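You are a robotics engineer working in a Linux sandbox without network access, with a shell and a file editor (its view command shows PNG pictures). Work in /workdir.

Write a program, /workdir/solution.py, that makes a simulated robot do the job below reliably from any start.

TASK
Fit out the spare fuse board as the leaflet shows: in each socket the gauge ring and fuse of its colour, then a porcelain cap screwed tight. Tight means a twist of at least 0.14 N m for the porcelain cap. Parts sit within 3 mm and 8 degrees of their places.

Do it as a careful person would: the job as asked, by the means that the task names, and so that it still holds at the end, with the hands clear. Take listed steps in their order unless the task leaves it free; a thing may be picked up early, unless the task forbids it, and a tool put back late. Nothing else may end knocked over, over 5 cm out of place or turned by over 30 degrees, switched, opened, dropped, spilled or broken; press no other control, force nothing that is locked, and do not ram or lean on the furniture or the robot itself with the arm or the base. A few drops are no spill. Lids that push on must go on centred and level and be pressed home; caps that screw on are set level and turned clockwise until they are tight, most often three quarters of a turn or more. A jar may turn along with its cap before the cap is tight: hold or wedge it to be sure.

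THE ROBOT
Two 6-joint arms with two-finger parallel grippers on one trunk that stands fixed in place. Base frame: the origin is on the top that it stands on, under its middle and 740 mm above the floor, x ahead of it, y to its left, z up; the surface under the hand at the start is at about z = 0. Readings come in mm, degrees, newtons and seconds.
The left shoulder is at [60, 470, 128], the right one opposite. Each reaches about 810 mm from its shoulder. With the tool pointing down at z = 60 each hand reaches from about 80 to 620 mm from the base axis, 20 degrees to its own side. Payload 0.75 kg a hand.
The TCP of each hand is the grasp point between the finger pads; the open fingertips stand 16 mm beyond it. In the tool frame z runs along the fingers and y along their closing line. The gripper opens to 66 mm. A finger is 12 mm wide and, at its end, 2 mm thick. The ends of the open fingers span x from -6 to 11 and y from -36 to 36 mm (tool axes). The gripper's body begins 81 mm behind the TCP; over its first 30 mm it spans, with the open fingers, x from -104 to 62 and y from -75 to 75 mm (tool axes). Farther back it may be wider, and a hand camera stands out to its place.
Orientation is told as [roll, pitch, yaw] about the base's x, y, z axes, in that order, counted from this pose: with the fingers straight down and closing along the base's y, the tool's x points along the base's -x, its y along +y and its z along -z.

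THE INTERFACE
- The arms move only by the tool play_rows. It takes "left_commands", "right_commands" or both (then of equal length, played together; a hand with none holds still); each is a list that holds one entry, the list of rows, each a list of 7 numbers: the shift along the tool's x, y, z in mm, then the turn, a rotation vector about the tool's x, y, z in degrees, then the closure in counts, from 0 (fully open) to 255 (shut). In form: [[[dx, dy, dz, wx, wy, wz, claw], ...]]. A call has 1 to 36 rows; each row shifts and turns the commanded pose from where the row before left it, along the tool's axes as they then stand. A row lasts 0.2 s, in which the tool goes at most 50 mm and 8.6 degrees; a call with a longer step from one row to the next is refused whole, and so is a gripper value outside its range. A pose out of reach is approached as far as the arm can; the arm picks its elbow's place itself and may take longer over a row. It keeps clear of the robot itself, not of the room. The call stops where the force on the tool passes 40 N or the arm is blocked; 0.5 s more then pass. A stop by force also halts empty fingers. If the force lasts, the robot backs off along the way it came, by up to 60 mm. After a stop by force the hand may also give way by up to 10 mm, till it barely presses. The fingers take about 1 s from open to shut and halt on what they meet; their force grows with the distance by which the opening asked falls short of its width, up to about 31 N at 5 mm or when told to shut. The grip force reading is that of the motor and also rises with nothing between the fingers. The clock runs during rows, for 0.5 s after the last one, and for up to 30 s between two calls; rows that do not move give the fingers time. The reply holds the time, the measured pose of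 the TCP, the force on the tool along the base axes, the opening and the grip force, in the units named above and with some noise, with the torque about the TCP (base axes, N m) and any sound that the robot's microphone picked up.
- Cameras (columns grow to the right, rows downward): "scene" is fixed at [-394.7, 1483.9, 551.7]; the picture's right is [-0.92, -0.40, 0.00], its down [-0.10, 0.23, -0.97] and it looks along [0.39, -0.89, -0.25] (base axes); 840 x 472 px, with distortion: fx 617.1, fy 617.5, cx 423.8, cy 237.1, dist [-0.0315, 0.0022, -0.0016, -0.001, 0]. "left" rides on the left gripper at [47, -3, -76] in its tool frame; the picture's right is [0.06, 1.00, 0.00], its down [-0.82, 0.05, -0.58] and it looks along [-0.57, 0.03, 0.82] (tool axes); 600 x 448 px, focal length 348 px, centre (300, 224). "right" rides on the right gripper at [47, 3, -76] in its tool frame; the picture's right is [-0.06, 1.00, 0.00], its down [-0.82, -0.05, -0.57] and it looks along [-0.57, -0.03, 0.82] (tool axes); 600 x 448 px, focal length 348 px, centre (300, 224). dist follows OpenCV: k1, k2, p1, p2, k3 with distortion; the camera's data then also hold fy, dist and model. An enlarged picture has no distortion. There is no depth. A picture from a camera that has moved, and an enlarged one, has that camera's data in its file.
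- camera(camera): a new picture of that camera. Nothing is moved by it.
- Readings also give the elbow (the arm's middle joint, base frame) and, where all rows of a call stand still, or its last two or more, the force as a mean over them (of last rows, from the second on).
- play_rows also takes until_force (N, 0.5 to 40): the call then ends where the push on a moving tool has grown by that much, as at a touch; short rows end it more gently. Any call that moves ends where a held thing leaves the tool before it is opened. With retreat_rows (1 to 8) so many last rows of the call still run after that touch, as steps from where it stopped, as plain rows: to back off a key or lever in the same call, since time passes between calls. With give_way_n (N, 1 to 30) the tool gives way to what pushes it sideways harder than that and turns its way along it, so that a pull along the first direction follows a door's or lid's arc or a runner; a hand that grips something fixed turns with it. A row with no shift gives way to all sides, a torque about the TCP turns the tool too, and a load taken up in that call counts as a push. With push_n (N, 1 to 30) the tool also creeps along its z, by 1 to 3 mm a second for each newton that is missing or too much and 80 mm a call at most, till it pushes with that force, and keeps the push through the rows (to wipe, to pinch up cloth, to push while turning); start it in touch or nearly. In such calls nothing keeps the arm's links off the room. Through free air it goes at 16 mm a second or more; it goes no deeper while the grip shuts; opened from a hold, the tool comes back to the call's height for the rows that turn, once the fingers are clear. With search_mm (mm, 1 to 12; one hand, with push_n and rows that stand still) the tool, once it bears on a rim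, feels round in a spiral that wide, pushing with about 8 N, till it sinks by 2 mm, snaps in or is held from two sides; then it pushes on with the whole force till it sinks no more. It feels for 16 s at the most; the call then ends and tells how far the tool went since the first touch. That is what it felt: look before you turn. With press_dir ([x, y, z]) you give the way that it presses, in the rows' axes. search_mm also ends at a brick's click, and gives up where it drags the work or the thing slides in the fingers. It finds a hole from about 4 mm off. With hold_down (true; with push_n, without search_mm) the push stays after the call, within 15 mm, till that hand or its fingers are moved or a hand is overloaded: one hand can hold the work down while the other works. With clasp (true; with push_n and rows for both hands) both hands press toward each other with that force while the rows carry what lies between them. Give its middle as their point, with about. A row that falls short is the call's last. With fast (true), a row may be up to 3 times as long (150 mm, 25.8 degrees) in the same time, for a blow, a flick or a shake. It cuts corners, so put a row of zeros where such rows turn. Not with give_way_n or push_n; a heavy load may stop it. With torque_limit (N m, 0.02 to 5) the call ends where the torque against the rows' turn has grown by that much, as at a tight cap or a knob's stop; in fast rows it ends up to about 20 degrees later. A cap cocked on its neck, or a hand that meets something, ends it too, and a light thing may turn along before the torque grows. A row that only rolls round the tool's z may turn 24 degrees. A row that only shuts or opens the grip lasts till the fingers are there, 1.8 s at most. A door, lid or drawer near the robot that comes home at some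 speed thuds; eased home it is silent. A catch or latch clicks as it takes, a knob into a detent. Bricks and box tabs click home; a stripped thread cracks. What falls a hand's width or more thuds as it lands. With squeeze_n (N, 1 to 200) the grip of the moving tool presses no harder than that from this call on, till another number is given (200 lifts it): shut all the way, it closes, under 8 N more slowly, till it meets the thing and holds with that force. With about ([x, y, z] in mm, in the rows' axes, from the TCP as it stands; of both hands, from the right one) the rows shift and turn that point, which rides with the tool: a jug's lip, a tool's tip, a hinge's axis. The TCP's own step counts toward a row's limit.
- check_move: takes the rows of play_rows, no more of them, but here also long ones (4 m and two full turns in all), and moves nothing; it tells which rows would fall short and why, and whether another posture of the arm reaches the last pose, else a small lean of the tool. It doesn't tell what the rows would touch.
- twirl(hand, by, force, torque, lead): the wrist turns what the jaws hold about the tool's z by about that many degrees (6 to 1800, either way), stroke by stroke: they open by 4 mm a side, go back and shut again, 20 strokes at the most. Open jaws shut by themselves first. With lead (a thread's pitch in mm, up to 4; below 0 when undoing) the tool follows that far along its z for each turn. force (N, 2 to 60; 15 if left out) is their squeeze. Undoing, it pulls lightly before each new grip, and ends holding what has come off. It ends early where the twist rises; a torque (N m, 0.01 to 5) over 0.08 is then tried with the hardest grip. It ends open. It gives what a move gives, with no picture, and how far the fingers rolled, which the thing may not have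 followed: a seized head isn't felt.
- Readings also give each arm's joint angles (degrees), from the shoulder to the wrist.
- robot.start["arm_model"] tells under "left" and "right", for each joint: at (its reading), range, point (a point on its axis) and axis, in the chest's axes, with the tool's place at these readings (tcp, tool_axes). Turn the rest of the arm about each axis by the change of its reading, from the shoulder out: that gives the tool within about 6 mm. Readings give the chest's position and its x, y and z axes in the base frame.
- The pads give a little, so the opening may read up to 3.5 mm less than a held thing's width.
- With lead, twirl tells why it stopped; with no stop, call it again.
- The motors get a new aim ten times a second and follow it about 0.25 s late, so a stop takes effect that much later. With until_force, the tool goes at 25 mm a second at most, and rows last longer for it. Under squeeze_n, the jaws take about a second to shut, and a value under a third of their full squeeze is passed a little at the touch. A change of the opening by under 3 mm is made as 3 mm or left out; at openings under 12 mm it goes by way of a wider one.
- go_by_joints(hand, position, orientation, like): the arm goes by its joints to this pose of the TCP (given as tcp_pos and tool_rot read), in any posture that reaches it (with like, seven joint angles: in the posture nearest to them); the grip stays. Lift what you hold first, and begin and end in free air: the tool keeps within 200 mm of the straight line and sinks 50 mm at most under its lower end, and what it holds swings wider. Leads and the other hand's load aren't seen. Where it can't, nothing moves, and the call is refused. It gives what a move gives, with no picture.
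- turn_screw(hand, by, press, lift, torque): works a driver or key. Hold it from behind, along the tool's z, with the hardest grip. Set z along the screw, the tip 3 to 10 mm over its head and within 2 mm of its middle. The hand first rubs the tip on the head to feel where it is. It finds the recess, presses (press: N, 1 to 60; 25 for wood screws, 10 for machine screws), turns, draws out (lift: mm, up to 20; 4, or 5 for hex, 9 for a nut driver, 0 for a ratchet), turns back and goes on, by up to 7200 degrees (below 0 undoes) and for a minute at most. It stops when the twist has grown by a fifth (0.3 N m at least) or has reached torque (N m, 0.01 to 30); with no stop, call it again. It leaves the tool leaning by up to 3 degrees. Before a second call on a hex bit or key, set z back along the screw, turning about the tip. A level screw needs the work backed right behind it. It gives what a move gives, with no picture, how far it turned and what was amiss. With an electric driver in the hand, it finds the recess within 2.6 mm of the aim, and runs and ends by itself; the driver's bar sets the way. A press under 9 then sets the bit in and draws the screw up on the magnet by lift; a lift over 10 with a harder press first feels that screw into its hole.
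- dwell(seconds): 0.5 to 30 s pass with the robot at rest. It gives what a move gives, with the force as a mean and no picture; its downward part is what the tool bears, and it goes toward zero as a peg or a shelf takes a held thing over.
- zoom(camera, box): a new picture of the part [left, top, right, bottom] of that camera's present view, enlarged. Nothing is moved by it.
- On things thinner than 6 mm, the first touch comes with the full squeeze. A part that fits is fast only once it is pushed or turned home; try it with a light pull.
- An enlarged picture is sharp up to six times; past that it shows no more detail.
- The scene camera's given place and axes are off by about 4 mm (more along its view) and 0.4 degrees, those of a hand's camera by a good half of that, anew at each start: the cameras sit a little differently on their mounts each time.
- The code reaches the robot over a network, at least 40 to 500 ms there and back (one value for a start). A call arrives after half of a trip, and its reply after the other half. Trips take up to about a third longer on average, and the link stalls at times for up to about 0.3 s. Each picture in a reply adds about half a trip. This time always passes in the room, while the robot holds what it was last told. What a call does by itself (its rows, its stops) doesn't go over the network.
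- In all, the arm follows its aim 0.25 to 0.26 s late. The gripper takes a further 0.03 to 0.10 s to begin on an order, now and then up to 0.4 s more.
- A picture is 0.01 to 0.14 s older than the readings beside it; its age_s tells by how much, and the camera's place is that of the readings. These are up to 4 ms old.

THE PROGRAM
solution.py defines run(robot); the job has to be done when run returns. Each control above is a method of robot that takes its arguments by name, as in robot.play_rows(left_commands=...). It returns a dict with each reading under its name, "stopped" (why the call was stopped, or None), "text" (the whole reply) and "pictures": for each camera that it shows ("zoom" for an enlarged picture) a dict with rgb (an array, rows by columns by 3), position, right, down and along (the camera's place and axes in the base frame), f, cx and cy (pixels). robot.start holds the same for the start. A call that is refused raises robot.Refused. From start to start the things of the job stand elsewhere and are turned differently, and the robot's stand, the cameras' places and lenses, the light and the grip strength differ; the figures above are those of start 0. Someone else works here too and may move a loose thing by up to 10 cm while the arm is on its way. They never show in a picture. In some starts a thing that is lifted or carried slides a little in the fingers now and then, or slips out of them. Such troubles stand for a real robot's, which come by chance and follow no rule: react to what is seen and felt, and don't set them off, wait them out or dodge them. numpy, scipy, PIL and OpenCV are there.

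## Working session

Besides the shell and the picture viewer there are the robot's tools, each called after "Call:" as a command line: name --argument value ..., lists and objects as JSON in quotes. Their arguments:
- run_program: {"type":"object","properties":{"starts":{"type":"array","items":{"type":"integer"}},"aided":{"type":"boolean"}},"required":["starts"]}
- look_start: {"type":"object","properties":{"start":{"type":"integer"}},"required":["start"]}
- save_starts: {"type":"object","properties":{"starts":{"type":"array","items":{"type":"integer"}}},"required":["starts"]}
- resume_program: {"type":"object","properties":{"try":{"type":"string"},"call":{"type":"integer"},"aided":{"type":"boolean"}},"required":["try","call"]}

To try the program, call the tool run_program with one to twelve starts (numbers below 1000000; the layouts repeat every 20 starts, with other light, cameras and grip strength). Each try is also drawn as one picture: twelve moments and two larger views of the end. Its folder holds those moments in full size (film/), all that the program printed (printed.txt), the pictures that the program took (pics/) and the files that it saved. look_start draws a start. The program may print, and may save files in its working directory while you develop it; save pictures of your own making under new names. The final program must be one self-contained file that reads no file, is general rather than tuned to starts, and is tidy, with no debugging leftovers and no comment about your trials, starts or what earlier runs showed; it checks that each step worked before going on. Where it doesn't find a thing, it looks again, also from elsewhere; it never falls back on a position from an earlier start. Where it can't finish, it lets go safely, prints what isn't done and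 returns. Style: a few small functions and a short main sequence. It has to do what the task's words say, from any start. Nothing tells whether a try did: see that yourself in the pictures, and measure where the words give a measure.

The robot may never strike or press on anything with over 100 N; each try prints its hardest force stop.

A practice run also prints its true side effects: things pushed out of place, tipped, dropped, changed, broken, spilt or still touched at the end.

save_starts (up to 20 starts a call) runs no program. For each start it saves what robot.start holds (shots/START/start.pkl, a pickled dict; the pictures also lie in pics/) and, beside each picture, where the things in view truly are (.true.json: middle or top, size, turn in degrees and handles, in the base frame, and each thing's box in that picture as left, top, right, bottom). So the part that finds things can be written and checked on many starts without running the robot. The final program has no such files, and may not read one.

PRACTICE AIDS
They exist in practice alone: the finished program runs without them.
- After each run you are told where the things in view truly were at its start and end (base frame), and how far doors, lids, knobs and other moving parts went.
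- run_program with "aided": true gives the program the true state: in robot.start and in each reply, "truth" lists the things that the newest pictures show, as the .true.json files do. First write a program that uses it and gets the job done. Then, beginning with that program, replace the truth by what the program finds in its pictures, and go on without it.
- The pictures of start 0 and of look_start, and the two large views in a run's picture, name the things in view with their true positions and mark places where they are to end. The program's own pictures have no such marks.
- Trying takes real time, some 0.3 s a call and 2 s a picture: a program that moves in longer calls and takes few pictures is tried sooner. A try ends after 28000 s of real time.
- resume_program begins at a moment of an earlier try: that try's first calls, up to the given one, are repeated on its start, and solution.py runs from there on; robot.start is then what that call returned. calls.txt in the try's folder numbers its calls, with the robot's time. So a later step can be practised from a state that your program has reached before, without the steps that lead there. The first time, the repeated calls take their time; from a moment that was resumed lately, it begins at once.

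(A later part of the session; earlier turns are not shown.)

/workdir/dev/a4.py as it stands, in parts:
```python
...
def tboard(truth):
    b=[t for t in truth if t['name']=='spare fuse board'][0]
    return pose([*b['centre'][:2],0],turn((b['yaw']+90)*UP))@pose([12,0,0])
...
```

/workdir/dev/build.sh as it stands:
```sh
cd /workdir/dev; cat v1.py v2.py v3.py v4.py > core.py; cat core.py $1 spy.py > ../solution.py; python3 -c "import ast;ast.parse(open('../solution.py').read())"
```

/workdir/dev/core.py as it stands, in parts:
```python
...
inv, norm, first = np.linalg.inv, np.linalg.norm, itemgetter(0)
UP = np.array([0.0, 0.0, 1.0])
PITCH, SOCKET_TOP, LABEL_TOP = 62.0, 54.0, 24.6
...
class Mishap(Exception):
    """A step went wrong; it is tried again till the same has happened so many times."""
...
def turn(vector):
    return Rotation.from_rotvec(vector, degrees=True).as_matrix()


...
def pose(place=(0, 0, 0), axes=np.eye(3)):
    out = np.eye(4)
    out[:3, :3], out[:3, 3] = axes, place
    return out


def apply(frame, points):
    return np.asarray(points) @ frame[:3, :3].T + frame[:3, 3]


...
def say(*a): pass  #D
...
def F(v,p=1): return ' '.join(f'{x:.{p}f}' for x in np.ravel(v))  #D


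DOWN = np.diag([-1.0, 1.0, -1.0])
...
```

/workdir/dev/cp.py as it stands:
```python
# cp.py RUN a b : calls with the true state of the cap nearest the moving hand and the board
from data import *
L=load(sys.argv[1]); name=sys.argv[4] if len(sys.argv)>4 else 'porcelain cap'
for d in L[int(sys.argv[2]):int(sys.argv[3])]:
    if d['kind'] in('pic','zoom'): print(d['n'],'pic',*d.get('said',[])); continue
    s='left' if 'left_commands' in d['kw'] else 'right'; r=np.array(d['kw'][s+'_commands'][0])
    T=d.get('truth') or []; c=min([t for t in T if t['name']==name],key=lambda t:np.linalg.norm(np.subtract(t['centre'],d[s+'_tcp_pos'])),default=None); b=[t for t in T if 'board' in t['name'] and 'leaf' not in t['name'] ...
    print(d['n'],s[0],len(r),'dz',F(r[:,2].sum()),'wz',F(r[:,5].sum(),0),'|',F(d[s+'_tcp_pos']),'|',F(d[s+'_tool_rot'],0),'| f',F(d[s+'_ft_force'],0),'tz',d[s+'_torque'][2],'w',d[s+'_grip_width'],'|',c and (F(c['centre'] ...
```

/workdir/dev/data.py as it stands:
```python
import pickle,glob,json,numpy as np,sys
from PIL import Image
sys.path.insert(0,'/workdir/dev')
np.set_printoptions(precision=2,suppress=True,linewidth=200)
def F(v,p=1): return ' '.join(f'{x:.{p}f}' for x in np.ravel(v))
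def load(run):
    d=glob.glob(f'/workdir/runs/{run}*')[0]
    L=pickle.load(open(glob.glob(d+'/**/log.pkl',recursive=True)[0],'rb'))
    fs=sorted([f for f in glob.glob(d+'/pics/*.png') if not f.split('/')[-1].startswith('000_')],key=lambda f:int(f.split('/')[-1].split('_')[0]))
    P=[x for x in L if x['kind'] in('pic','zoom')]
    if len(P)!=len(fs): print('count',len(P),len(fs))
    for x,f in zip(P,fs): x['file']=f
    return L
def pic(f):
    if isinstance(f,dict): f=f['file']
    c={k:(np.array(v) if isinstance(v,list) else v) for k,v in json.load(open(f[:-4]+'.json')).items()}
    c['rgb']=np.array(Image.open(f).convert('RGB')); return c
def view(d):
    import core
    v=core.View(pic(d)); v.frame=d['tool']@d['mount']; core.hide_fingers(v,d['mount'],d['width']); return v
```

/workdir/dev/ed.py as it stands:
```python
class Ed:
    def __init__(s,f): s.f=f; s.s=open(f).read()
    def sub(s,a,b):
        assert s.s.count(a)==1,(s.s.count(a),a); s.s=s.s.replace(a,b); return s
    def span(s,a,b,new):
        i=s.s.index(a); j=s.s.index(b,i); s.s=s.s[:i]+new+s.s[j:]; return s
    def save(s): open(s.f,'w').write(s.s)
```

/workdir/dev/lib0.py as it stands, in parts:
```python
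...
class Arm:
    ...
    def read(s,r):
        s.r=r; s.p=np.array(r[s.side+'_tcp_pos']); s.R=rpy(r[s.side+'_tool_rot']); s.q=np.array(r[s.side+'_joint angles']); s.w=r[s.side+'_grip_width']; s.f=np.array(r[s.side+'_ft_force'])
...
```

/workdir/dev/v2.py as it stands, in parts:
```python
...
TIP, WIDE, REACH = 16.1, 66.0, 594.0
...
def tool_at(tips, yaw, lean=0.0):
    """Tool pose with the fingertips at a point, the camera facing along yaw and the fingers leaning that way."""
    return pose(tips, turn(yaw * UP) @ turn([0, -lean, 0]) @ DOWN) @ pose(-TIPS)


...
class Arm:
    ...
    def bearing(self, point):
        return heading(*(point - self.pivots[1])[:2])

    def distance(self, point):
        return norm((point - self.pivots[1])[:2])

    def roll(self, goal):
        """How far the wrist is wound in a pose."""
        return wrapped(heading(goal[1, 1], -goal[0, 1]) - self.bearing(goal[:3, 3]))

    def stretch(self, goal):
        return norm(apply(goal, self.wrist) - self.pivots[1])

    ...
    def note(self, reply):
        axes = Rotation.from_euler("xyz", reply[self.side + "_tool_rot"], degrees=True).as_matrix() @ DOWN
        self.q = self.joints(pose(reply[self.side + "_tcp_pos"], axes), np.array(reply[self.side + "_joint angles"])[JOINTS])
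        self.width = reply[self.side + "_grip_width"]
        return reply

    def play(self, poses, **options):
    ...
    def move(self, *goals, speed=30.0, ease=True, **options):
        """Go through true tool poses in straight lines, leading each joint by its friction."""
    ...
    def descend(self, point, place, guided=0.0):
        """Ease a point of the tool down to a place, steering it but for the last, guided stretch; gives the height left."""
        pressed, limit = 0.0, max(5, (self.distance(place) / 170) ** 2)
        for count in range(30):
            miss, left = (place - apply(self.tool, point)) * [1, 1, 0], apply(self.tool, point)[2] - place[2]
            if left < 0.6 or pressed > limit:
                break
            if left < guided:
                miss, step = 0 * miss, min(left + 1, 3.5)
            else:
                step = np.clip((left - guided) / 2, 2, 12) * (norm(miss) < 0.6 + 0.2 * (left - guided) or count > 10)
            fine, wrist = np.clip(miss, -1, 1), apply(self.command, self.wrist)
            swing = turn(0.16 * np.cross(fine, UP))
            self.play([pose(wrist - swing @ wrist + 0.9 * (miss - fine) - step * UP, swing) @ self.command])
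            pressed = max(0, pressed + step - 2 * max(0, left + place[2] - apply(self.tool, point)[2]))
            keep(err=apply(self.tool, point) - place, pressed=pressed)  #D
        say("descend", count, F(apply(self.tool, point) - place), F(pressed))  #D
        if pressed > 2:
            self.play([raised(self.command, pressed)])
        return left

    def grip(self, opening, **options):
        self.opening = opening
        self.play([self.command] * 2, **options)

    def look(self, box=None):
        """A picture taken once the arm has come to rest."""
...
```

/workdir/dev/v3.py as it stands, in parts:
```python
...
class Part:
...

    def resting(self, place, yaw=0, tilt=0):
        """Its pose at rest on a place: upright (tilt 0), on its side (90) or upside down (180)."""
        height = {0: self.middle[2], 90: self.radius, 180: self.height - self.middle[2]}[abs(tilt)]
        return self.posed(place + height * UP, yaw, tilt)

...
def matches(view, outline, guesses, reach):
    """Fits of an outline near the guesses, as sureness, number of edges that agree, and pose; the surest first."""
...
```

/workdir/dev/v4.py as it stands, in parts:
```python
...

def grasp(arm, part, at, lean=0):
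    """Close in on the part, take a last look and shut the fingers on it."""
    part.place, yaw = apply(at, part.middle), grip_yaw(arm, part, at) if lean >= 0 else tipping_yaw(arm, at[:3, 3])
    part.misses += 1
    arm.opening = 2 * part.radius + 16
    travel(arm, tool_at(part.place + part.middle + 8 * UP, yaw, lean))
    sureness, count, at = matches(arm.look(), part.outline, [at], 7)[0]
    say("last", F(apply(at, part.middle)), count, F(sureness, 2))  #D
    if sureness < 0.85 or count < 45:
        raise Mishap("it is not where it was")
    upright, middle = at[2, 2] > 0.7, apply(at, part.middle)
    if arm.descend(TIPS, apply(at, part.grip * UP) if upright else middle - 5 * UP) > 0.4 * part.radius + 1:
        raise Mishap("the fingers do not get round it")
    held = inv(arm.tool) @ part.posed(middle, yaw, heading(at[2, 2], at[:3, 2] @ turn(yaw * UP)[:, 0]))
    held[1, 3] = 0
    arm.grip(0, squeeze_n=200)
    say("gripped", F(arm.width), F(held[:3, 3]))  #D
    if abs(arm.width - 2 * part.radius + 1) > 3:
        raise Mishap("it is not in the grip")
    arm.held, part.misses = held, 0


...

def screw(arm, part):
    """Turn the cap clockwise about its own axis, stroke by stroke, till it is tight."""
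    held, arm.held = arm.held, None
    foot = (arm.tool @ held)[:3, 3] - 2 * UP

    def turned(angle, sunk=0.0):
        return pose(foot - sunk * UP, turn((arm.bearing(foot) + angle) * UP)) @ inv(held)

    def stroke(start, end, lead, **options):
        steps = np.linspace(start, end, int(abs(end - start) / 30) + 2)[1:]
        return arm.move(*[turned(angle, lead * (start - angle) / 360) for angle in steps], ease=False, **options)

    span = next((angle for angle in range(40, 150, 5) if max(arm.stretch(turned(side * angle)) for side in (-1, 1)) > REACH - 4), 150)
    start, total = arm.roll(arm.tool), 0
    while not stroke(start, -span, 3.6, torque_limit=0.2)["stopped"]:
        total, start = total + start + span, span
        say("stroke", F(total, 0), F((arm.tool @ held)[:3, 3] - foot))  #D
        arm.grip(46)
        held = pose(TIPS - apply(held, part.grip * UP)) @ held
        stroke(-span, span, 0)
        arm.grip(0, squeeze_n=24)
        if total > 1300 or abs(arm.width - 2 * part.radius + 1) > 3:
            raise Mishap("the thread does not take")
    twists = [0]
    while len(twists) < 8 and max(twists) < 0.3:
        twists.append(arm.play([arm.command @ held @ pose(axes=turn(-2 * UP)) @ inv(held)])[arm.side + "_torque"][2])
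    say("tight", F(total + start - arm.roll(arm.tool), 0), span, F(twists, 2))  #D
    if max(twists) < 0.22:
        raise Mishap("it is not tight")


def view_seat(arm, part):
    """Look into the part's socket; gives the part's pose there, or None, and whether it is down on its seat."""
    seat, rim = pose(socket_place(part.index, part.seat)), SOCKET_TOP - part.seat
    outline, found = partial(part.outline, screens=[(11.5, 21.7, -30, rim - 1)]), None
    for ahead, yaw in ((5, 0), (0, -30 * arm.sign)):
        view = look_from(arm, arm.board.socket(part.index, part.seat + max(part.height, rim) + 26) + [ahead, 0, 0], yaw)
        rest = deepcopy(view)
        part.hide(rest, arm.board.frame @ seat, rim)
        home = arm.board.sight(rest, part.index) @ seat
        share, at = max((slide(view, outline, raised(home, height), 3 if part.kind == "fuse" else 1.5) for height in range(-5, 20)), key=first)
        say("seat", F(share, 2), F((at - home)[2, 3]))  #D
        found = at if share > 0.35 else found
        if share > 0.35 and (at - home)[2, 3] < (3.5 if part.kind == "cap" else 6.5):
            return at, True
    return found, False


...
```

```bash
cd /workdir/dev; python3 cp.py 020_start22 694 699;  python3 cp.py 020_start22 717 734; echo; python3 cp.py 020_start22 158 172 'gauge ring' | cut -d'|' -f1,2,4,5,6; echo; python3 cp.py 020_start22 294 306 'fuse cartridge'| cut -d'|' -f1,2,3,4,5,6
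```

```text
694 l 2 dz 0.0 wz -0 | 406.6 6.0 75.0 | 1 -9 19 | f -14 22 -2 tz -0.1 w 32.9 | 399 0 67 y-69 t0 | 385 63 -90 
695 l 20 dz -0.6 wz 138 | 389.8 -0.2 75.6 | -3 -11 -121 | f -18 19 -0 tz 0.23 w 32.5 | 395 4 65 y155 t0 | 382 67 -91  stroke 630 -18.3 -1.9 -8.6
696 l 2 dz 0.0 wz -0 | 399.0 2.1 79.1 | -2 -12 -122 | f -5 4 3 tz -0.03 w 47.1 | 395 4 65 y150 t0 | 382 67 -91 
697 l 20 dz 0.9 wz -138 | 407.1 5.0 79.5 | 1 -9 19 | f -11 18 -3 tz -0.04 w 46.5 | 395 4 66 y-173 t0 | 382 67 -91 
698 l 2 dz -0.0 wz -0 | 424.6 19.3 76.1 | 1 -10 21 | f 10 -14 3 tz 0.06 w 0.0 | 395 4 65 y116 t0 | 382 67 -91 stopped in row 2 (left hand):  MISHAP cap for the blue socket the arm s ===== cap 3 1
717 r 1 dz -0.0 wz -0 | 396.2 4.1 77.6 | -4 -9 57 | f 6 9 2 tz -0.07 w 49.9 | 395 4 65 y116 t0 | 382 67 -91  descend 9 -0.5 -0.3 -0.6 0.0
718 r 2 dz 0.0 wz -0 | 396.5 3.6 77.3 | -4 -9 57 | f 7 9 5 tz 0.02 w 33.1 | 395 4 65 y116 t0 | 382 67 -91  gripped 33.1 4.5 0.0 30.3
719 r 9 dz 8.7 wz 70 | 397.4 4.3 79.1 | -2 -14 -14 | f -12 -21 3 tz 0.09 w 33.1 | 395 4 64 y46 t0 | 382 67 -91  stroke 70 0.5 -0.7 1.2
720 r 2 dz -0.0 wz 0 | 396.7 6.0 75.4 | -2 -14 -14 | f 1 0 3 tz -0.05 w 46.2 | 395 4 64 y46 t0 | 382 67 -91 
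721 r 20 dz 3.4 wz -138 | 396.1 4.2 68.0 | -1 -7 126 | f -13 -16 -2 tz -0.06 w 46.2 | 395 4 64 y46 t0 | 382 67 -91 
722 r 2 dz 0.0 wz -0 | 395.4 4.4 68.5 | -0 -7 126 | f -7 -10 0 tz -0.03 w 32.9 | 395 4 64 y46 t0 | 382 67 -91 
723 r 20 dz -2.8 wz 138 | 395.7 4.7 68.6 | -2 -7 110 | f -11 -15 -6 tz -0.17 w 32.7 | 395 4 64 y30 t0 | 382 67 -91 stopped in row 3 (right hand):
724 r 1 dz 0.0 wz 2 | 395.7 4.6 68.6 | -1 -7 110 | f 2 2 -0 tz 0.14 w 32.7 | 395 4 64 y30 t0 | 382 67 -91 
725 r 1 dz 0.0 wz 2 | 395.8 4.6 68.5 | -2 -7 108 | f 6 7 6 tz 0.12 w 32.7 | 395 4 64 y28 t0 | 382 67 -91 
726 r 1 dz 0.0 wz 2 | 395.7 4.5 68.6 | -2 -8 106 | f 12 16 6 tz 0.25 w 32.7 | 395 4 64 y27 t0 | 382 67 -91 
727 r 1 dz 0.0 wz 2 | 395.9 4.6 68.6 | -2 -7 104 | f 4 5 -0 tz 0.09 w 32.7 | 395 4 64 y24 t0 | 382 67 -91 
728 r 1 dz 0.0 wz 2 | 395.9 4.6 68.7 | -2 -8 102 | f -3 -4 -4 tz 0.1 w 32.5 | 395 4 64 y23 t0 | 382 67 -91 
729 r 1 dz 0.0 wz 2 | 395.9 4.5 68.7 | -2 -8 100 | f 11 15 6 tz 0.25 w 32.5 | 395 4 64 y21 t0 | 382 67 -91 
730 r 1 dz 0.0 wz 2 | 396.2 4.7 68.6 | -2 -7 98 | f -7 -9 -3 tz 0.07 w 32.7 | 395 4 64 y19 t0 | 382 67 -91  tight 99 70 0.00 0.14 0.12 0.25 0.09 0.1
731 r 2 dz 0.0 wz 0 | 397.5 3.8 68.8 | -2 -8 97 | f -5 -6 -3 tz -0.02 w 49.6 | 395 4 64 y18 t0 | 382 67 -91 
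732 r 10 dz -54.2 wz -0 | 397.1 4.0 111.1 | -2 -8 97 | f -0 0 -7 tz -0.03 w 49.6 | 395 4 64 y18 t0 | 382 67 -91 
733 r 23 dz 3.4 wz 95 | 404.0 0.9 124.6 | 3 -7 1 | f -4 -9 -2 tz -0.04 w 65.7 | 395 4 64 y18 t0 | 382 67 -91 

158 l 1 dz -0.0 wz 0 | 321.2 357.9 30.3 | f -0 1 4 tz 0.05 w 40.6 | 320 358 12 y-90 t0 | 392 60 -89  descend 5 -0.7 0.4 0.4 0.0
159 l 2 dz 0.0 wz -0 | 321.2 358.0 29.7 | f 2 -0 6 tz -0.04 w 24.0 | 320 358 12 y-90 t0 | 392 60 -89  gripped 24.0 1.6 0.0 23.5
160 l 36 dz -102.0 wz -22 | 404.7 67.4 130.6 | f -12 14 -4 tz 0.0 w 24.0 | 404 64 112 y-67 t0 | 392 60 -89 
161 l 7 dz 41.8 wz -1 | 406.5 64.7 90.2 | f -8 10 -1 tz -0.04 w 24.0 | 405 62 72 y-67 t1 | 392 60 -89 
162 pic held 24.0 88 0.90 d 0.2 -0.0 0.5 r -0.2 0.2 -0.0 [88, 88, 69, 73] board 161 0.82 d 0.2 0.7 -0.1 r 0.1 0.3 -0.0
163 l 1 dz 5.1 wz 0 | 407.1 63.9 87.9 | f -3 6 2 tz -0.05 w 24.0 | 406 61 69 y-67 t1 | 392 60 -89 
164 l 1 dz 4.0 wz 0 | 407.3 61.9 83.2 | f 3 -3 4 tz 0.0 w 24.0 | 406 59 65 y-67 t1 | 392 60 -89 
165 l 1 dz 2.0 wz -0 | 407.5 62.0 81.5 | f -4 4 2 tz -0.03 w 24.0 | 406 59 63 y-67 t1 | 392 60 -89 
166 l 1 dz -0.0 wz -0 | 407.9 62.5 79.8 | f -9 10 -1 tz 0.02 w 24.0 | 406 59 61 y-67 t0 | 392 60 -89 
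167 l 1 dz 3.5 wz -0 | 408.3 62.0 78.8 | f 1 -1 4 tz -0.04 w 24.0 | 407 59 60 y-67 t0 | 392 60 -89 
168 l 1 dz 3.5 wz -0 | 408.0 61.9 77.0 | f 5 -6 13 tz -0.01 w 24.0 | 407 59 59 y-67 t2 | 392 60 -89 
169 l 1 dz 3.5 wz -0 | 407.8 62.1 76.6 | f 4 -4 17 tz 0.0 w 24.0 | 407 59 58 y-68 t2 | 392 60 -89 
170 l 1 dz 3.5 wz -0 | 406.9 62.8 74.0 | f -1 0 14 tz 0.01 w 24.0 | 406 60 56 y-71 t13 | 392 60 -89  descend 8 -0.2 -0.0 -0.0 2.4
171 l 1 dz -2.4 wz -0 | 406.7 62.9 73.6 | f -3 4 10 tz 0.0 w 23.8 | 406 60 56 y-72 t14 | 392 60 -89 

294 l 9 dz -44.9 wz 0 | 406.5 -57.5 107.1 | -3 -23 -54 | f 1 -2 -6 tz -0.02 w 36.9 | 407 -65 53 y-147 t0 | 392 60 -89 
295 l 17 dz 9.8 wz -58 | 412.3 -54.7 120.4 | -18 -8 4 | f -4 6 1 tz -0.02 w 65.8 | 407 -65 53 y-147 t0 | 392 60 -89 
296 pic board 91 0.81 d 0.0 -0.1 0.3 r 0.1 0.2 -0.0 seat 0.72 2.0 ===== fuse 3 0
297 l 28 dz -192.4 wz 0 | 275.3 340.0 227.1 | -2 1 3 | f 6 -4 1 tz 0.07 w 65.8 | 436 315 32 y-90 t0 | 392 60 -89 
298 pic spot 439.2 315.9 33.0 tilt 0 104 1.20 True
299 l 15 dz 107.8 wz -0 | 438.9 316.0 122.8 | -1 1 3 | f 0 -2 4 tz 0.0 w 65.8 | 436 315 32 y-90 t0 | 392 60 -89 
300 pic spot 438.2 315.5 34.1 tilt 0 125 1.65 True
301 l 4 dz 23.0 wz -1 | 434.0 318.1 88.0 | -2 -8 4 | f 11 -4 -1 tz 0.04 w 36.9 | 436 315 32 y-90 t0 | 392 60 -89 
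302 pic last 437.4 315.6 35.7 121 1.53
303 l 1 dz 11.8 wz -0 | 436.6 316.4 86.0 | -2 -10 4 | f 1 -1 4 tz 0.0 w 36.9 | 436 315 32 y-90 t0 | 392 60 -89  descend 1 2.2 -0.8 31.6 8.6
304 l 1 dz -8.4 wz -0 | 433.8 317.5 85.5 | -2 -9 4 | f 1 -0 -5 tz -0.02 w 36.9 | 436 315 32 y-90 t0 | 392 60 -89  MISHAP fuse for the blue socket the fing ===== fuse 3 1
305 l 2 dz -0.0 wz -0 | 433.6 317.2 85.7 | -2 -9 4 | f 1 0 -4 tz 0.0 w 36.9 | 436 315 32 y-90 t0 | 392 60 -89 
```

```bash
cd /workdir/dev; cat > tq.py <<'E'
from data import *
from core import Rotation,DOWN
free=[]
for run in sys.argv[1:]:
  for dd in sorted(glob.glob(f'/workdir/runs/{run}*')):
    L=pickle.load(open(glob.glob(dd+'/**/log.pkl',recursive=True)[0],'rb')); out=[]
    def tw(d):
        s='left' if 'left_commands' in d['kw'] else 'right'
        return -(Rotation.from_euler('xyz',d[s+'_tool_rot'],degrees=True).as_matrix()@DOWN)[:,2]@d[s+'_torque']
    for d in L:
        for s in d.get('said',[]):
            if s.startswith('stroke') and d['kind']=='play': free.append(tw(d))
            if s.startswith('tight'):
                n=d['n']
                while not L[n]['stopped']: n-=1
                out.append(' '.join(f'{100*tw(x):.0f}' for x in L[n:d['n']+1]))
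    print(dd.split('_start')[-1],' | '.join(out))
print('free',np.percentile(free,[0,5,50,95,99,100]))
E
python3 tq.py 019 020; python3 - <<'E'
from data import *
L=load('020_start22'); print(L[723]['text'][:600]); print(L[698]['stopped']); print(L[303]['text'][:400])
E
```

```text
1 -28 -5 27 32 | -24 -0 25 28 | -21 12 39 | -18 9 32 | -29 0 25 27 31
10 -24 -4 30 | -30 6 26 31 | -28 2 27 30 | -30 0 30 30 | -32 -6 30 28 27 49
12 -24 3 31 | -27 1 30 30 | -30 -3 26 31 | -26 -1 30 | -27 -1 30
14 -22 7 23 27 30 | -21 5 25 31 | -4 27 51 | -23 5 24 30 | -19 6 38
16 -26 0 29 26 34 | -27 4 26 27 30 16 18 19 | -16 4 29 30 | -28 -3 30 34 | -18 6 37
18 -23 -0 31 | -22 2 27 34 | -26 9 32 | -16 5 25 26 22 40 | -25 7 28 31
5 -30 3 32 | -22 7 22 20 23 26 | -25 -2 24 29 22 17 9 21 | -21 8 27 40 | -31 -4 25 23 15 14 10 25
8 -29 -2 31 | -31 -3 31 | -26 0 31 | -27 -1 29 40 | -27 1 27 31
11 -29 -3 27 27 27 43 | -11 16 43 | -24 7 39 | -26 -5 30 | -29 7 30 26 35
13 -10 14 45 | -8 22 47 | -30 1 28 27 32 | -13 7 30 | -11 14 45
15 -25 -3 24 29 33 | -32 -3 28 43 | -10 13 42 | -34 -4 33 | -26 -2 28 30
17 -29 3 34 | -29 -8 28 | -26 0 31 | -29 0 32 | 1 21 57
19 -20 5 28 31 | -26 12 27 27 34 | -26 -5 31 | -14 13 45 | -25 -3 28 30
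20 -25 9 27 26 30 | -25 2 28 | -14 21 45 | -25 -5 31 29 30 57 | -25 8 28 29 29 31
22 -24 7 26 28 34 | -30 -1 21 15 14 34 | -25 3 27 31 | -16 13 9 18 10 10 17 8 | -21 6 33
23 -23 1 28 30 30 23 41 | -32 -4 28 31 | -31 -0 19 29 32 | -3 22 51 | -22 4 29 33
24 -14 13 46 | -13 18 50 | -4 21 54 | -23 -4 27 30 33 | -22 5 36
26 -28 -2 27 31 | -28 -0 29 37 | -19 10 39 | -14 12 26 28 32 | -29 0 29 28 44
27 -26 7 25 25 29 27 39 | -17 3 39 | -24 6 29 30 | -21 9 22 | -34 -1 32
29 -23 3 32 | -28 1 25 47 | -29 -1 27 44 | -0 25 54 | -26 5 29 31
free [-0.07 -0.    0.06  0.21  0.28  0.31]
time: 1194.5
left_tcp_pos: [245.1, 341.3, 208.7]
left_tool_rot: [-2.0, 0.8, 2.8]
left_ft_force: [2.2, -1.7, 1.5]
left_torque: [0.08, 0.11, 0.0]
left_grip_width: 66.0
left_gripper_force: 0.2
left_joint angles: [32.9, -25.7, 0.0, 118.7, 2.1, 86.4, 35.5]
left_elbow: [-3.9, 510.9, 424.0]
right_tcp_pos: [395.7, 4.7, 68.6]
right_tool_rot: [-1.5, -7.1, 109.8]
right_ft_force: [-11.4, -14.8, -6.2]
right_torque: [0.21, -0.06, -0.17]
right_grip_width: 32.7
right_gripper_force: 19.3
right_joint angles: [53.0, 48.3, 0.0, 44.8, 5.1, 81.8, -57.3]
right_elbow: [218.9, -259.0, 283.0]
right joints allow a turn 
stopped in row 2 (left hand): the held thing left the tool; the commanded pose is now the measured one
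time: 431.2
left_tcp_pos: [436.6, 316.4, 86.0]
left_tool_rot: [-2.2, -9.8, 4.1]
left_ft_force: [1.2, -0.7, 3.8]
left_torque: [0.08, 0.29, 0.0]
left_grip_width: 36.9
left_gripper_force: 0.0
left_joint angles: [23.5, 8.7, 0.0, 107.6, -3.2, 54.0, 29.0]
left_elbow: [155.8, 428.0, 416.0]
right_tcp_pos: [253.5, -352.1, 207.0]
right_tool_rot: [-3.0, -2.0, 1.9]
right_ft_force: [-0.3, -0.9, 0.4]
right_torq
```

```bash
cd /workdir/dev; cat > tq2.py <<'E'
from data import *
from core import Rotation,DOWN
for run in sys.argv[1:]:
    L=load(run)
    def tw(d):
        s='left' if 'left_commands' in d['kw'] else 'right'
        c=min([t for t in d['truth'] if t['name']=='porcelain cap'],key=lambda t:np.linalg.norm(np.subtract(t['centre'],d[s+'_tcp_pos']))); b=[t for t in d['truth'] if t['name']=='spare fuse board'][0]
        return f"{-100*(Rotation.from_euler('xyz',d[s+'_tool_rot'],degrees=True).as_matrix()@DOWN)[:,2]@d[s+'_torque']:.0f}(h{d[s+'_tool_rot'][2]:.0f} c{c['yaw']:.0f} b{b['yaw']:.0f})"
    for d in L:
        for s in d.get('said',[]):
            if s.startswith('tight'):
                n=d['n']
                while not L[n]['stopped']: n-=1
                print(run[4:],*[tw(x) for x in L[n:d['n']+3]])
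E
python3 tq2.py 019_start5 020_start11; python3 - <<'E'
from data import *
L=load('020_start22'); print(L[723]['stopped'])
E
```

```text
start5 -30(h93 c-9 b-84) 3(h93 c-9 b-84) 32(h93 c-9 b-84) 2(h91 c-9 b-84) -1(h92 c-9 b-84)
start5 -22(h-27 c-132 b-84) 7(h-27 c-132 b-84) 22(h-28 c-133 b-84) 20(h-30 c-135 b-84) 23(h-32 c-137 b-84) 26(h-34 c-139 b-84) 3(h-35 c-139 b-84) -1(h-34 c-139 b-84)
start5 -25(h82 c148 b-84) -2(h82 c148 b-84) 24(h82 c148 b-84) 29(h79 c148 b-84) 22(h77 c148 b-84) 17(h75 c148 b-84) 9(h72 c148 b-84) 21(h72 c148 b-84) 4(h70 c148 b-84) -3(h72 c148 b-84)
start5 -21(h83 c-168 b-84) 8(h83 c-168 b-84) 27(h82 c-168 b-84) 40(h81 c-169 b-84) 0(h79 c-169 b-84) 4(h80 c-169 b-84)
start5 -31(h67 c162 b-84) -4(h67 c162 b-84) 25(h67 c162 b-84) 23(h64 c162 b-84) 15(h63 c162 b-84) 14(h60 c162 b-84) 10(h58 c162 b-84) 25(h57 c162 b-84) 1(h55 c162 b-84) -2(h57 c162 b-84)
start11 -29(h95 c-10 b-90) -3(h95 c-10 b-90) 27(h95 c-10 b-90) 27(h93 c-12 b-90) 27(h91 c-14 b-90) 43(h89 c-15 b-90) 3(h87 c-15 b-90) 1(h88 c-15 b-90)
start11 -11(h-90 c46 b-89) 16(h-90 c46 b-89) 43(h-90 c46 b-89) 5(h-93 c46 b-89) -1(h-92 c46 b-89)
start11 -24(h76 c179 b-89) 7(h76 c179 b-89) 39(h76 c178 b-89) 7(h74 c179 b-89) 2(h75 c179 b-89)
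start11 -26(h82 c-177 b-89) -5(h82 c-177 b-89) 30(h82 c-177 b-89) -0(h82 c-177 b-89) 1(h83 c-177 b-89)
start11 -29(h101 c-125 b-89) 7(h101 c-125 b-89) 30(h101 c-125 b-89) 26(h99 c-127 b-89) 35(h97 c-129 b-89) 2(h95 c-129 b-89) 0(h96 c-129 b-89)
stopped in row 3 (right hand): the torque grew by the amount asked; the commanded pose is now the measured one
```

```bash
cd /workdir/dev; cat > tq3.py <<'E'
from data import *
from core import Rotation,DOWN
for run in sys.argv[1:]:
  for dd in sorted(glob.glob(f'/workdir/runs/{run}*')):
    L=pickle.load(open(glob.glob(dd+'/**/log.pkl',recursive=True)[0],'rb')); out=[]
    def st(d):
        s='left' if 'left_commands' in d['kw'] else 'right'
        c=min([t for t in d['truth'] if t['name']=='porcelain cap'],key=lambda t:np.linalg.norm(np.subtract(t['centre'],d[s+'_tcp_pos']))); b=[t for t in d['truth'] if t['name']=='spare fuse board'][0]
        return c['yaw']-b['yaw'],-100*(Rotation.from_euler('xyz',d[s+'_tool_rot'],degrees=True).as_matrix()@DOWN)[:,2]@d[s+'_torque']
    for d in L:
        for s in d.get('said',[]):
            if s.startswith('held'): h=d['n']
            if s.startswith('tight'):
                n=d['n']
                while not L[n]['stopped']: n-=1
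                y0=st(L[h+1])[0]
                T=[((y0-st(x)[0]-620)%360+620,st(x)[1]) for x in L[n:d['n']+1]]
                out.append(f"{T[0][0]:.0f}>{T[-1][0]:.0f}:{max(t[1] for t in T):.0f}")
    print(dd.split('_start')[-1],*out)
E
python3 tq3.py 019 020
```

```text
1 808>810:32 803>805:28 809>810:39 807>807:32 818>822:31
10 809>809:30 804>806:31 804>806:30 827>829:30 821>825:49
12 799>799:31 806>808:30 807>809:31 808>808:30 821>821:30
14 804>808:30 808>810:31 810>810:51 806>809:30 811>811:38
16 805>809:34 810>810:30 809>812:30 827>829:34 810>810:37
18 808>808:31 801>803:34 807>807:32 806>811:40 801>804:31
5 807>807:32 870>877:26 810>810:29 807>808:40 825>825:25
8 806>806:31 808>808:31 810>810:31 837>838:40 818>820:31
11 806>811:43 826>826:43 810>811:39 807>807:30 807>811:35
13 809>809:45 810>810:47 807>810:32 804>805:30 811>811:45
15 807>811:33 810>810:43 810>810:42 804>804:33 811>813:30
17 809>809:34 827>828:28 805>805:31 808>809:32 832>832:57
19 807>810:31 802>806:34 806>807:31 830>830:45 816>818:30
20 803>808:30 820>821:28 811>811:45 806>810:57 814>820:31
22 808>811:34 804>805:34 806>809:31 726>737:18 809>809:33
23 803>809:41 805>807:31 806>810:32 823>823:51 821>823:33
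24 800>801:46 824>825:50 814>814:54 806>810:33 837>838:36
26 804>807:31 807>809:37 810>810:39 806>811:32 810>813:44
27 803>809:39 810>810:39 808>810:30 815>816:22 806>806:32
29 822>822:32 809>810:47 809>810:44 810>810:54 813>815:31
```

```bash
cd /workdir/dev; python3 - <<'E'
from ed import Ed
Ed('v2.py').sub('''        self.width = reply[self.side + "_grip_width"]
''','''        self.width, self.twist = reply[self.side + "_grip_width"], -axes[:, 2] @ reply[self.side + "_torque"]
''').sub('''        pressed, limit = 0.0, max(5, (self.distance(place) / 170) ** 2)
''','''        pressed, limit = -4.0, max(5, (self.distance(place) / 170) ** 2)
''').save()
s=open('v4.py').read()
a=s.index('def screw(arm, part):'); b=s.index('def view_seat(')
s=s[:a]+'''def screw(arm, part):
    """Turn the cap clockwise, stroke by stroke, till it resists; the board may creep, so each grip is seen anew."""
    held, arm.held = arm.held, None
    at = arm.tool @ held
    foot = at[:3, 3] - 2 * UP

    def turned(angle, sunk=0.0):
        return pose(foot - sunk * UP, turn((arm.bearing(foot) + angle) * UP)) @ inv(held)

    def stroke(start, end, lead, **options):
        steps = np.linspace(start, end, int(abs(end - start) / 30) + 2)[1:]
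        return arm.move(*[turned(angle, lead * (start - angle) / 360) for angle in steps], ease=False, **options)

    span = next((angle for angle in range(40, 150, 5) if max(arm.stretch(turned(side * angle)) for side in (-1, 1)) > REACH - 4), 150)
    start, total = arm.roll(arm.tool), 0
    while not stroke(start, -span, 3.6, torque_limit=0.2)["stopped"]:
        total, start = total + start + span, span
        say("stroke", F(total, 0), F((arm.tool @ held)[:3, 3] - foot))  #D
        arm.grip(46)
        held = inv(tool_at((SOCKET_TOP + 13 - foot[2]) * UP, 0))
        stroke(-span, span, 0)
        arm.grip(0, squeeze_n=24)
        if total > 1300 or not part.fills(arm.width):
            raise Mishap("the thread does not take")
        at = pin_down(arm, part, at)
        foot[:2] = apply(at, part.middle)[:2]
        held[:3, 3] = apply(inv(arm.tool), foot + UP)
        say("regrip", F(held[:3, 3]))  #D


def tighten(arm):
    """Wind the wrist on by small steps till the twist shows that the cap is tight."""
    twists = [0]
    while len(twists) < 12 and max(twists) < 0.36:
        arm.play([arm.command @ pose(axes=turn(1.5 * UP))])
        twists.append(arm.twist)
    say("tight", 0, 0, F(twists, 2))  #D
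    if max(twists) < 0.22:
        raise Mishap("it is not tight")


'''+s[b:]
open('v4.py','w').write(s)
Ed('v4.py').sub('''def grasp(arm, part, at, lean=0):''','''def pin_down(arm, part, at):
    """The exact pose of a part that is just ahead of the fingers or between them."""
    sureness, count, at = matches(arm.look(), part.outline, [at], 7)[0]
    say("last", F(apply(at, part.middle)), count, F(sureness, 2))  #D
    if sureness < 0.85 or count < 45:
        raise Mishap("it is not where it was")
    return at


def grasp(arm, part, at, lean=0):''').sub('''    sureness, count, at = matches(arm.look(), part.outline, [at], 7)[0]
    say("last", F(apply(at, part.middle)), count, F(sureness, 2))  #D
    if sureness < 0.85 or count < 45:
        raise Mishap("it is not where it was")
    upright,''','''    at = pin_down(arm, part, at)
    upright,''').sub('''    if abs(arm.width - 2 * part.radius + 1) > 3:
        raise Mishap("it is not in the grip")''','''    if not part.fills(arm.width):
        raise Mishap("it is not in the grip")''').sub('''        screw(arm, part)
''','''        screw(arm, part)
        tighten(arm)
''').save()
Ed('v3.py').sub('''    def resting(self''','''    def fills(self, width):
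        return abs(width + 1 - 2 * self.radius) < 3

    def resting(self''').save()
E
sh build.sh
```

```text
(no output)
```

Call:
run_program --starts '[20,22,27,29,25,21]' --aided true

```text
start 20: the program ran to its end; ended at 1371 s after 855 calls; force stops 0; side effects: none; picture: runs/021_start20/film.png
truly, at the start (base frame, mm): spare fuse board middle [405.0, -56.0, 27.0], turned -89.0 degrees; gauge ring middle [289.0, 231.0, 12.0], turned -86.0 degrees; fuse cartridge middle [439.0, 302.0, 32.0], turned -86.0 degrees; gauge ring middle [349.0, 360.0, 12.0], turned -86.0 degrees; fuse cartridge middle [445.0, 214.0, 32.0], turned -86.0 degrees; gauge ring middle [319.0, 293.0, 12.0], turned -86.0 degrees; fuse cartridge middle [432.0, 390.0, 32.0], turned -86.0 degrees; gauge ring middle [280.0, 350.0, 12.0], turned -86.0 degrees; fuse cartridge middle [442.0, 258.0, 32.0], turned -86.0 degrees; gauge ring middle [359.0, 231.0, 12.0], turned -86.0 degrees; fuse cartridge middle [436.0, 346.0, 32.0], turned -86.0 degrees; porcelain cap middle [259.0, -363.0, 24.0], turned -91.0 degrees; porcelain cap middle [222.0, -465.0, 24.0], turned -82.0 degrees; porcelain cap middle [322.0, -424.0, 24.0], turned -91.0 degrees; porcelain cap middle [389.0, -365.0, 24.0], turned -91.0 degrees; porcelain cap middle [386.0, -485.0, 24.0], turned -91.0 degrees
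truly, at the end (base frame, mm): spare fuse board middle [400.0, -53.0, 27.0], turned -88.0 degrees; fuse cartridge middle [409.0, 73.0, 53.0], turned -75.0 degrees; fuse cartridge middle [411.0, 10.0, 53.0], turned -136.0 degrees; gauge ring middle [414.0, -53.0, 35.0], turned -174.0 degrees; fuse cartridge middle [414.0, -52.0, 53.0], turned -121.0 degrees; gauge ring middle [417.0, -115.0, 35.0], turned 121.0 degrees; fuse cartridge middle [417.0, -115.0, 53.0], turned 94.0 degrees; porcelain cap middle [409.0, 73.0, 63.0], turned -25.0 degrees; porcelain cap middle [416.0, -116.0, 63.0], turned -175.0 degrees; porcelain cap middle [419.0, -178.0, 63.0], turned 165.0 degrees; porcelain cap middle [411.0, 10.0, 63.0], turned -80.0 degrees; porcelain cap middle [414.0, -53.0, 63.0], turned -138.0 degrees; porcelain cap tray middle [347.0, -424.0, 7.0], turned -91.0 degrees; fuse tray middle [379.0, 300.0, 11.0], turned -86.0 degrees; yellow t-shirt middle [442.0, 549.0, 32.0], its own corners (two of the hem, then the upper outer ends) [[521.0, 553.0, 1.0], [449.0, 545.0, 1.0], [393.0, 647.0, 1.0], [497.0, 472.0, 1.0]], the middle of its top edge [358.0, 571.0, 5.0], 20% lying open; fuse board leaflet middle [628.0, -164.0, 133.0], turned -90.0 degrees
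All rings, fuses and caps are fitted.

start 22: the program ran to its end; ended at 1318 s after 810 calls; force stops 0; side effects: none; picture: runs/021_start22/film.png
truly, at the start (base frame, mm): spare fuse board middle [392.0, 60.0, 27.0], turned -89.0 degrees; gauge ring middle [285.0, 298.0, 12.0], turned -90.0 degrees; fuse cartridge middle [440.0, 358.0, 32.0], turned -90.0 degrees; gauge ring middle [355.0, 423.0, 12.0], turned -90.0 degrees; fuse cartridge middle [440.0, 270.0, 32.0], turned -90.0 degrees; gauge ring middle [320.0, 358.0, 12.0], turned -90.0 degrees; fuse cartridge middle [440.0, 446.0, 32.0], turned -90.0 degrees; gauge ring middle [285.0, 418.0, 12.0], turned -90.0 degrees; fuse cartridge middle [440.0, 314.0, 32.0], turned -90.0 degrees; gauge ring middle [355.0, 293.0, 12.0], turned -90.0 degrees; fuse cartridge middle [440.0, 402.0, 32.0], turned -90.0 degrees; porcelain cap middle [277.0, -298.0, 24.0], turned 126.0 degrees; porcelain cap middle [180.0, -244.0, 19.0], turned -93.0 degrees; porcelain cap middle [360.0, -282.0, 24.0], turned -90.0 degrees; porcelain cap middle [425.0, -222.0, 24.0], turned -90.0 degrees; porcelain cap middle [425.0, -342.0, 24.0], turned -90.0 degrees
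truly, at the end (base frame, mm): spare fuse board middle [391.0, 60.0, 27.0], turned -89.0 degrees; fuse cartridge middle [405.0, 124.0, 53.0], turned -91.0 degrees; fuse cartridge middle [406.0, 61.0, 53.0], turned -90.0 degrees; fuse cartridge middle [406.0, -2.0, 53.0], turned -117.0 degrees; porcelain cap middle [404.0, 187.0, 63.0], turned -170.0 degrees; porcelain cap middle [405.0, 61.0, 63.0], turned -63.0 degrees; porcelain cap middle [404.0, 124.0, 63.0], turned -31.0 degrees; porcelain cap middle [406.0, -2.0, 63.0], turned -65.0 degrees; porcelain cap middle [407.0, -65.0, 63.0], turned 179.0 degrees; fuse tray middle [379.0, 360.0, 11.0], turned -90.0 degrees; porcelain cap tray middle [385.0, -282.0, 7.0], turned -90.0 degrees; yellow t-shirt middle [442.0, 649.0, 32.0], its own corners (two of the hem, then the upper outer ends) [[521.0, 653.0, 1.0], [449.0, 645.0, 1.0], [393.0, 747.0, 1.0], [496.0, 572.0, 1.0]], the middle of its top edge [358.0, 671.0, 5.0], 20% lying open
All rings, fuses and caps are fitted.

start 27: the program ran to its end; ended at 1287 s after 805 calls; force stops 0; side effects: none; picture: runs/021_start27/film.png
truly, at the start (base frame, mm): spare fuse board middle [390.0, 58.0, 27.0], turned -89.0 degrees; gauge ring middle [291.0, 325.0, 12.0], turned -84.0 degrees; fuse cartridge middle [439.0, 400.0, 32.0], turned -84.0 degrees; gauge ring middle [348.0, 456.0, 12.0], turned -84.0 degrees; fuse cartridge middle [448.0, 312.0, 32.0], turned -84.0 degrees; gauge ring middle [320.0, 388.0, 12.0], turned -84.0 degrees; fuse cartridge middle [431.0, 487.0, 32.0], turned -84.0 degrees; gauge ring middle [279.0, 444.0, 12.0], turned -84.0 degrees; fuse cartridge middle [444.0, 356.0, 32.0], turned -84.0 degrees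; gauge ring middle [361.0, 327.0, 12.0], turned -84.0 degrees; fuse cartridge middle [435.0, 444.0, 32.0], turned -84.0 degrees; porcelain cap middle [280.0, -276.0, 24.0], turned -158.0 degrees; porcelain cap middle [201.0, -342.0, 19.0], turned 161.0 degrees; porcelain cap middle [360.0, -282.0, 24.0], turned -90.0 degrees; porcelain cap middle [425.0, -222.0, 24.0], turned -90.0 degrees; porcelain cap middle [425.0, -342.0, 24.0], turned -90.0 degrees
truly, at the end (base frame, mm): spare fuse board middle [387.0, 59.0, 27.0], turned -90.0 degrees; fuse cartridge middle [402.0, 122.0, 53.0], turned -77.0 degrees; fuse cartridge middle [402.0, 59.0, 53.0], turned -86.0 degrees; fuse cartridge middle [401.0, -4.0, 53.0], turned -148.0 degrees; porcelain cap middle [402.0, 122.0, 63.0], turned -108.0 degrees; porcelain cap middle [401.0, 59.0, 63.0], turned -147.0 degrees; porcelain cap middle [402.0, 185.0, 63.0], turned -30.0 degrees; porcelain cap middle [401.0, -4.0, 63.0], turned -68.0 degrees; porcelain cap middle [400.0, -67.0, 63.0], turned 179.0 degrees; fuse tray middle [379.0, 395.0, 11.0], turned -84.0 degrees; porcelain cap tray middle [385.0, -282.0, 7.0], turned -90.0 degrees; yellow t-shirt middle [442.0, 649.0, 32.0], its own corners (two of the hem, then the upper outer ends) [[521.0, 653.0, 1.0], [449.0, 645.0, 1.0], [393.0, 747.0, 1.0], [496.0, 572.0, 1.0]], the middle of its top edge [358.0, 671.0, 5.0], 20% lying open
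All rings, fuses and caps are fitted.

start 29: the program ran to its end; ended at 1536 s after 877 calls; force stops 0; side effects: none; picture: runs/021_start29/film.png
truly, at the start (base frame, mm): spare fuse board middle [401.0, -50.0, 27.0], turned -96.0 degrees; gauge ring middle [286.0, 216.0, 12.0], turned -85.0 degrees; fuse cartridge middle [435.0, 290.0, 32.0], turned -85.0 degrees; gauge ring middle [344.0, 347.0, 12.0], turned -85.0 degrees; fuse cartridge middle [443.0, 202.0, 32.0], turned -85.0 degrees; gauge ring middle [315.0, 279.0, 12.0], turned -85.0 degrees; fuse cartridge middle [427.0, 378.0, 32.0], turned -85.0 degrees; gauge ring middle [275.0, 336.0, 12.0], turned -85.0 degrees; fuse cartridge middle [439.0, 246.0, 32.0], turned -85.0 degrees; gauge ring middle [356.0, 217.0, 12.0], turned -85.0 degrees; fuse cartridge middle [431.0, 334.0, 32.0], turned -85.0 degrees; porcelain cap middle [283.0, -360.0, 24.0], turned -85.0 degrees; porcelain cap middle [264.0, -445.0, 24.0], turned -68.0 degrees; porcelain cap middle [353.0, -415.0, 24.0], turned -85.0 degrees; porcelain cap middle [413.0, -350.0, 24.0], turned -85.0 degrees; porcelain cap middle [422.0, -470.0, 24.0], turned -85.0 degrees
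truly, at the end (base frame, mm): spare fuse board middle [397.0, -50.0, 27.0], turned -95.0 degrees; fuse cartridge middle [422.0, 74.0, 53.0], turned -78.0 degrees; fuse cartridge middle [417.0, 11.0, 53.0], turned -160.0 degrees; gauge ring middle [411.0, -51.0, 35.0], turned -171.0 degrees; fuse cartridge middle [411.0, -52.0, 53.0], turned -147.0 degrees; fuse cartridge middle [405.0, -114.0, 53.0], turned 95.0 degrees; porcelain cap middle [422.0, 74.0, 63.0], turned -31.0 degrees; porcelain cap middle [405.0, -114.0, 63.0], turned -164.0 degrees; porcelain cap middle [416.0, 11.0, 63.0], turned -50.0 degrees; porcelain cap middle [399.0, -177.0, 63.0], turned -174.0 degrees; porcelain cap middle [411.0, -51.0, 63.0], turned -138.0 degrees; fuse tray middle [373.0, 288.0, 11.0], turned -84.0 degrees; porcelain cap tray middle [378.0, -413.0, 7.0], turned -85.0 degrees; yellow t-shirt middle [442.0, 549.0, 32.0], its own corners (two of the hem, then the upper outer ends) [[521.0, 553.0, 1.0], [449.0, 545.0, 1.0], [393.0, 647.0, 1.0], [497.0, 472.0, 1.0]], the middle of its top edge [358.0, 571.0, 5.0], 20% lying open
cap for the red socket: the board is not where it was
All rings, fuses and caps are fitted.

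start 25: the program ran to its end; ended at 1422 s after 905 calls; force stops 0; side effects: none; picture: runs/021_start25/film.png
truly, at the start (base frame, mm): spare fuse board middle [403.0, -55.0, 27.0], turned -85.0 degrees; gauge ring middle [305.0, 254.0, 12.0], turned -94.0 degrees; fuse cartridge middle [464.0, 302.0, 32.0], turned -94.0 degrees; gauge ring middle [384.0, 373.0, 12.0], turned -94.0 degrees; fuse cartridge middle [457.0, 214.0, 32.0], turned -94.0 degrees; gauge ring middle [344.0, 311.0, 12.0], turned -94.0 degrees; fuse cartridge middle [471.0, 389.0, 32.0], turned -94.0 degrees; gauge ring middle [314.0, 373.0, 12.0], turned -94.0 degrees; fuse cartridge middle [461.0, 258.0, 32.0], turned -94.0 degrees; gauge ring middle [374.0, 243.0, 12.0], turned -94.0 degrees; fuse cartridge middle [467.0, 346.0, 32.0], turned -94.0 degrees; porcelain cap middle [228.0, -387.0, 24.0], turned -96.0 degrees; porcelain cap middle [231.0, -487.0, 24.0], turned -87.0 degrees; porcelain cap middle [335.0, -395.0, 24.0], turned -91.0 degrees; porcelain cap middle [401.0, -336.0, 24.0], turned -91.0 degrees; porcelain cap middle [399.0, -456.0, 24.0], turned -91.0 degrees
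truly, at the end (base frame, mm): spare fuse board middle [403.0, -55.0, 27.0], turned -85.0 degrees; fuse cartridge middle [407.0, 71.0, 53.0], turned -106.0 degrees; fuse cartridge middle [412.0, 9.0, 53.0], turned -145.0 degrees; gauge ring middle [416.0, -54.0, 35.0], turned 107.0 degrees; fuse cartridge middle [417.0, -54.0, 53.0], turned -152.0 degrees; gauge ring middle [422.0, -116.0, 35.0], turned 104.0 degrees; fuse cartridge middle [422.0, -117.0, 53.0], turned 81.0 degrees; porcelain cap middle [422.0, -117.0, 63.0], turned 147.0 degrees; porcelain cap middle [417.0, -54.0, 63.0], turned 175.0 degrees; porcelain cap middle [407.0, 72.0, 63.0], turned -16.0 degrees; porcelain cap middle [412.0, 9.0, 63.0], turned -85.0 degrees; porcelain cap middle [427.0, -179.0, 63.0], turned 175.0 degrees; porcelain cap tray middle [358.0, -396.0, 7.0], turned -91.0 degrees; fuse tray middle [403.0, 308.0, 11.0], turned -95.0 degrees; yellow t-shirt middle [442.0, 549.0, 32.0], its own corners (two of the hem, then the upper outer ends) [[521.0, 553.0, 1.0], [449.0, 545.0, 1.0], [393.0, 647.0, 1.0], [497.0, 472.0, 1.0]], the middle of its top edge [358.0, 571.0, 5.0], 20% lying open
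ring for the yellow socket: it is not where it was
All rings, fuses and caps are fitted.

start 21: the program ran to its end; ended at 1651 s after 952 calls; force stops 0; side effects: none; picture: runs/021_start21/film.png
truly, at the start (base frame, mm): spare fuse board middle [408.0, -52.0, 27.0], turned -78.0 degrees; gauge ring middle [304.0, 220.0, 12.0], turned -82.0 degrees; fuse cartridge middle [449.0, 301.0, 32.0], turned -82.0 degrees; gauge ring middle [356.0, 354.0, 12.0], turned -82.0 degrees; fuse cartridge middle [461.0, 214.0, 32.0], turned -82.0 degrees; gauge ring middle [330.0, 285.0, 12.0], turned -82.0 degrees; fuse cartridge middle [437.0, 388.0, 32.0], turned -82.0 degrees; gauge ring middle [287.0, 339.0, 12.0], turned -82.0 degrees; fuse cartridge middle [455.0, 257.0, 32.0], turned -82.0 degrees; gauge ring middle [374.0, 225.0, 12.0], turned -82.0 degrees; fuse cartridge middle [443.0, 344.0, 32.0], turned -82.0 degrees; porcelain cap middle [285.0, -385.0, 24.0], turned 70.0 degrees; porcelain cap middle [105.0, -267.0, 19.0], turned 59.0 degrees; porcelain cap middle [360.0, -382.0, 24.0], turned -90.0 degrees; porcelain cap middle [425.0, -322.0, 24.0], turned -90.0 degrees; porcelain cap middle [425.0, -442.0, 24.0], turned -90.0 degrees
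truly, at the end (base frame, mm): spare fuse board middle [408.0, -52.0, 27.0], turned -78.0 degrees; fuse cartridge middle [395.0, 74.0, 53.0], turned -77.0 degrees; fuse cartridge middle [408.0, 13.0, 53.0], turned -136.0 degrees; gauge ring middle [422.0, -49.0, 35.0], turned -176.0 degrees; fuse cartridge middle [422.0, -49.0, 53.0], turned -135.0 degrees; gauge ring middle [435.0, -111.0, 35.0], turned 129.0 degrees; fuse cartridge middle [435.0, -110.0, 53.0], turned 104.0 degrees; porcelain cap middle [409.0, 13.0, 63.0], turned 67.0 degrees; porcelain cap middle [422.0, -49.0, 63.0], turned -74.0 degrees; porcelain cap middle [395.0, 74.0, 63.0], turned 180.0 degrees; porcelain cap middle [448.0, -172.0, 63.0], turned -178.0 degrees; porcelain cap middle [435.0, -110.0, 63.0], turned 180.0 degrees; porcelain cap tray middle [385.0, -382.0, 7.0], turned -90.0 degrees; fuse tray middle [388.0, 296.0, 11.0], turned -82.0 degrees; yellow t-shirt middle [442.0, 549.0, 32.0], its own corners (two of the hem, then the upper outer ends) [[521.0, 553.0, 1.0], [449.0, 545.0, 1.0], [393.0, 647.0, 1.0], [497.0, 472.0, 1.0]], the middle of its top edge [358.0, 571.0, 5.0], 20% lying open
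cap for the green socket: it is not where it was
All rings, fuses and caps are fitted.
```

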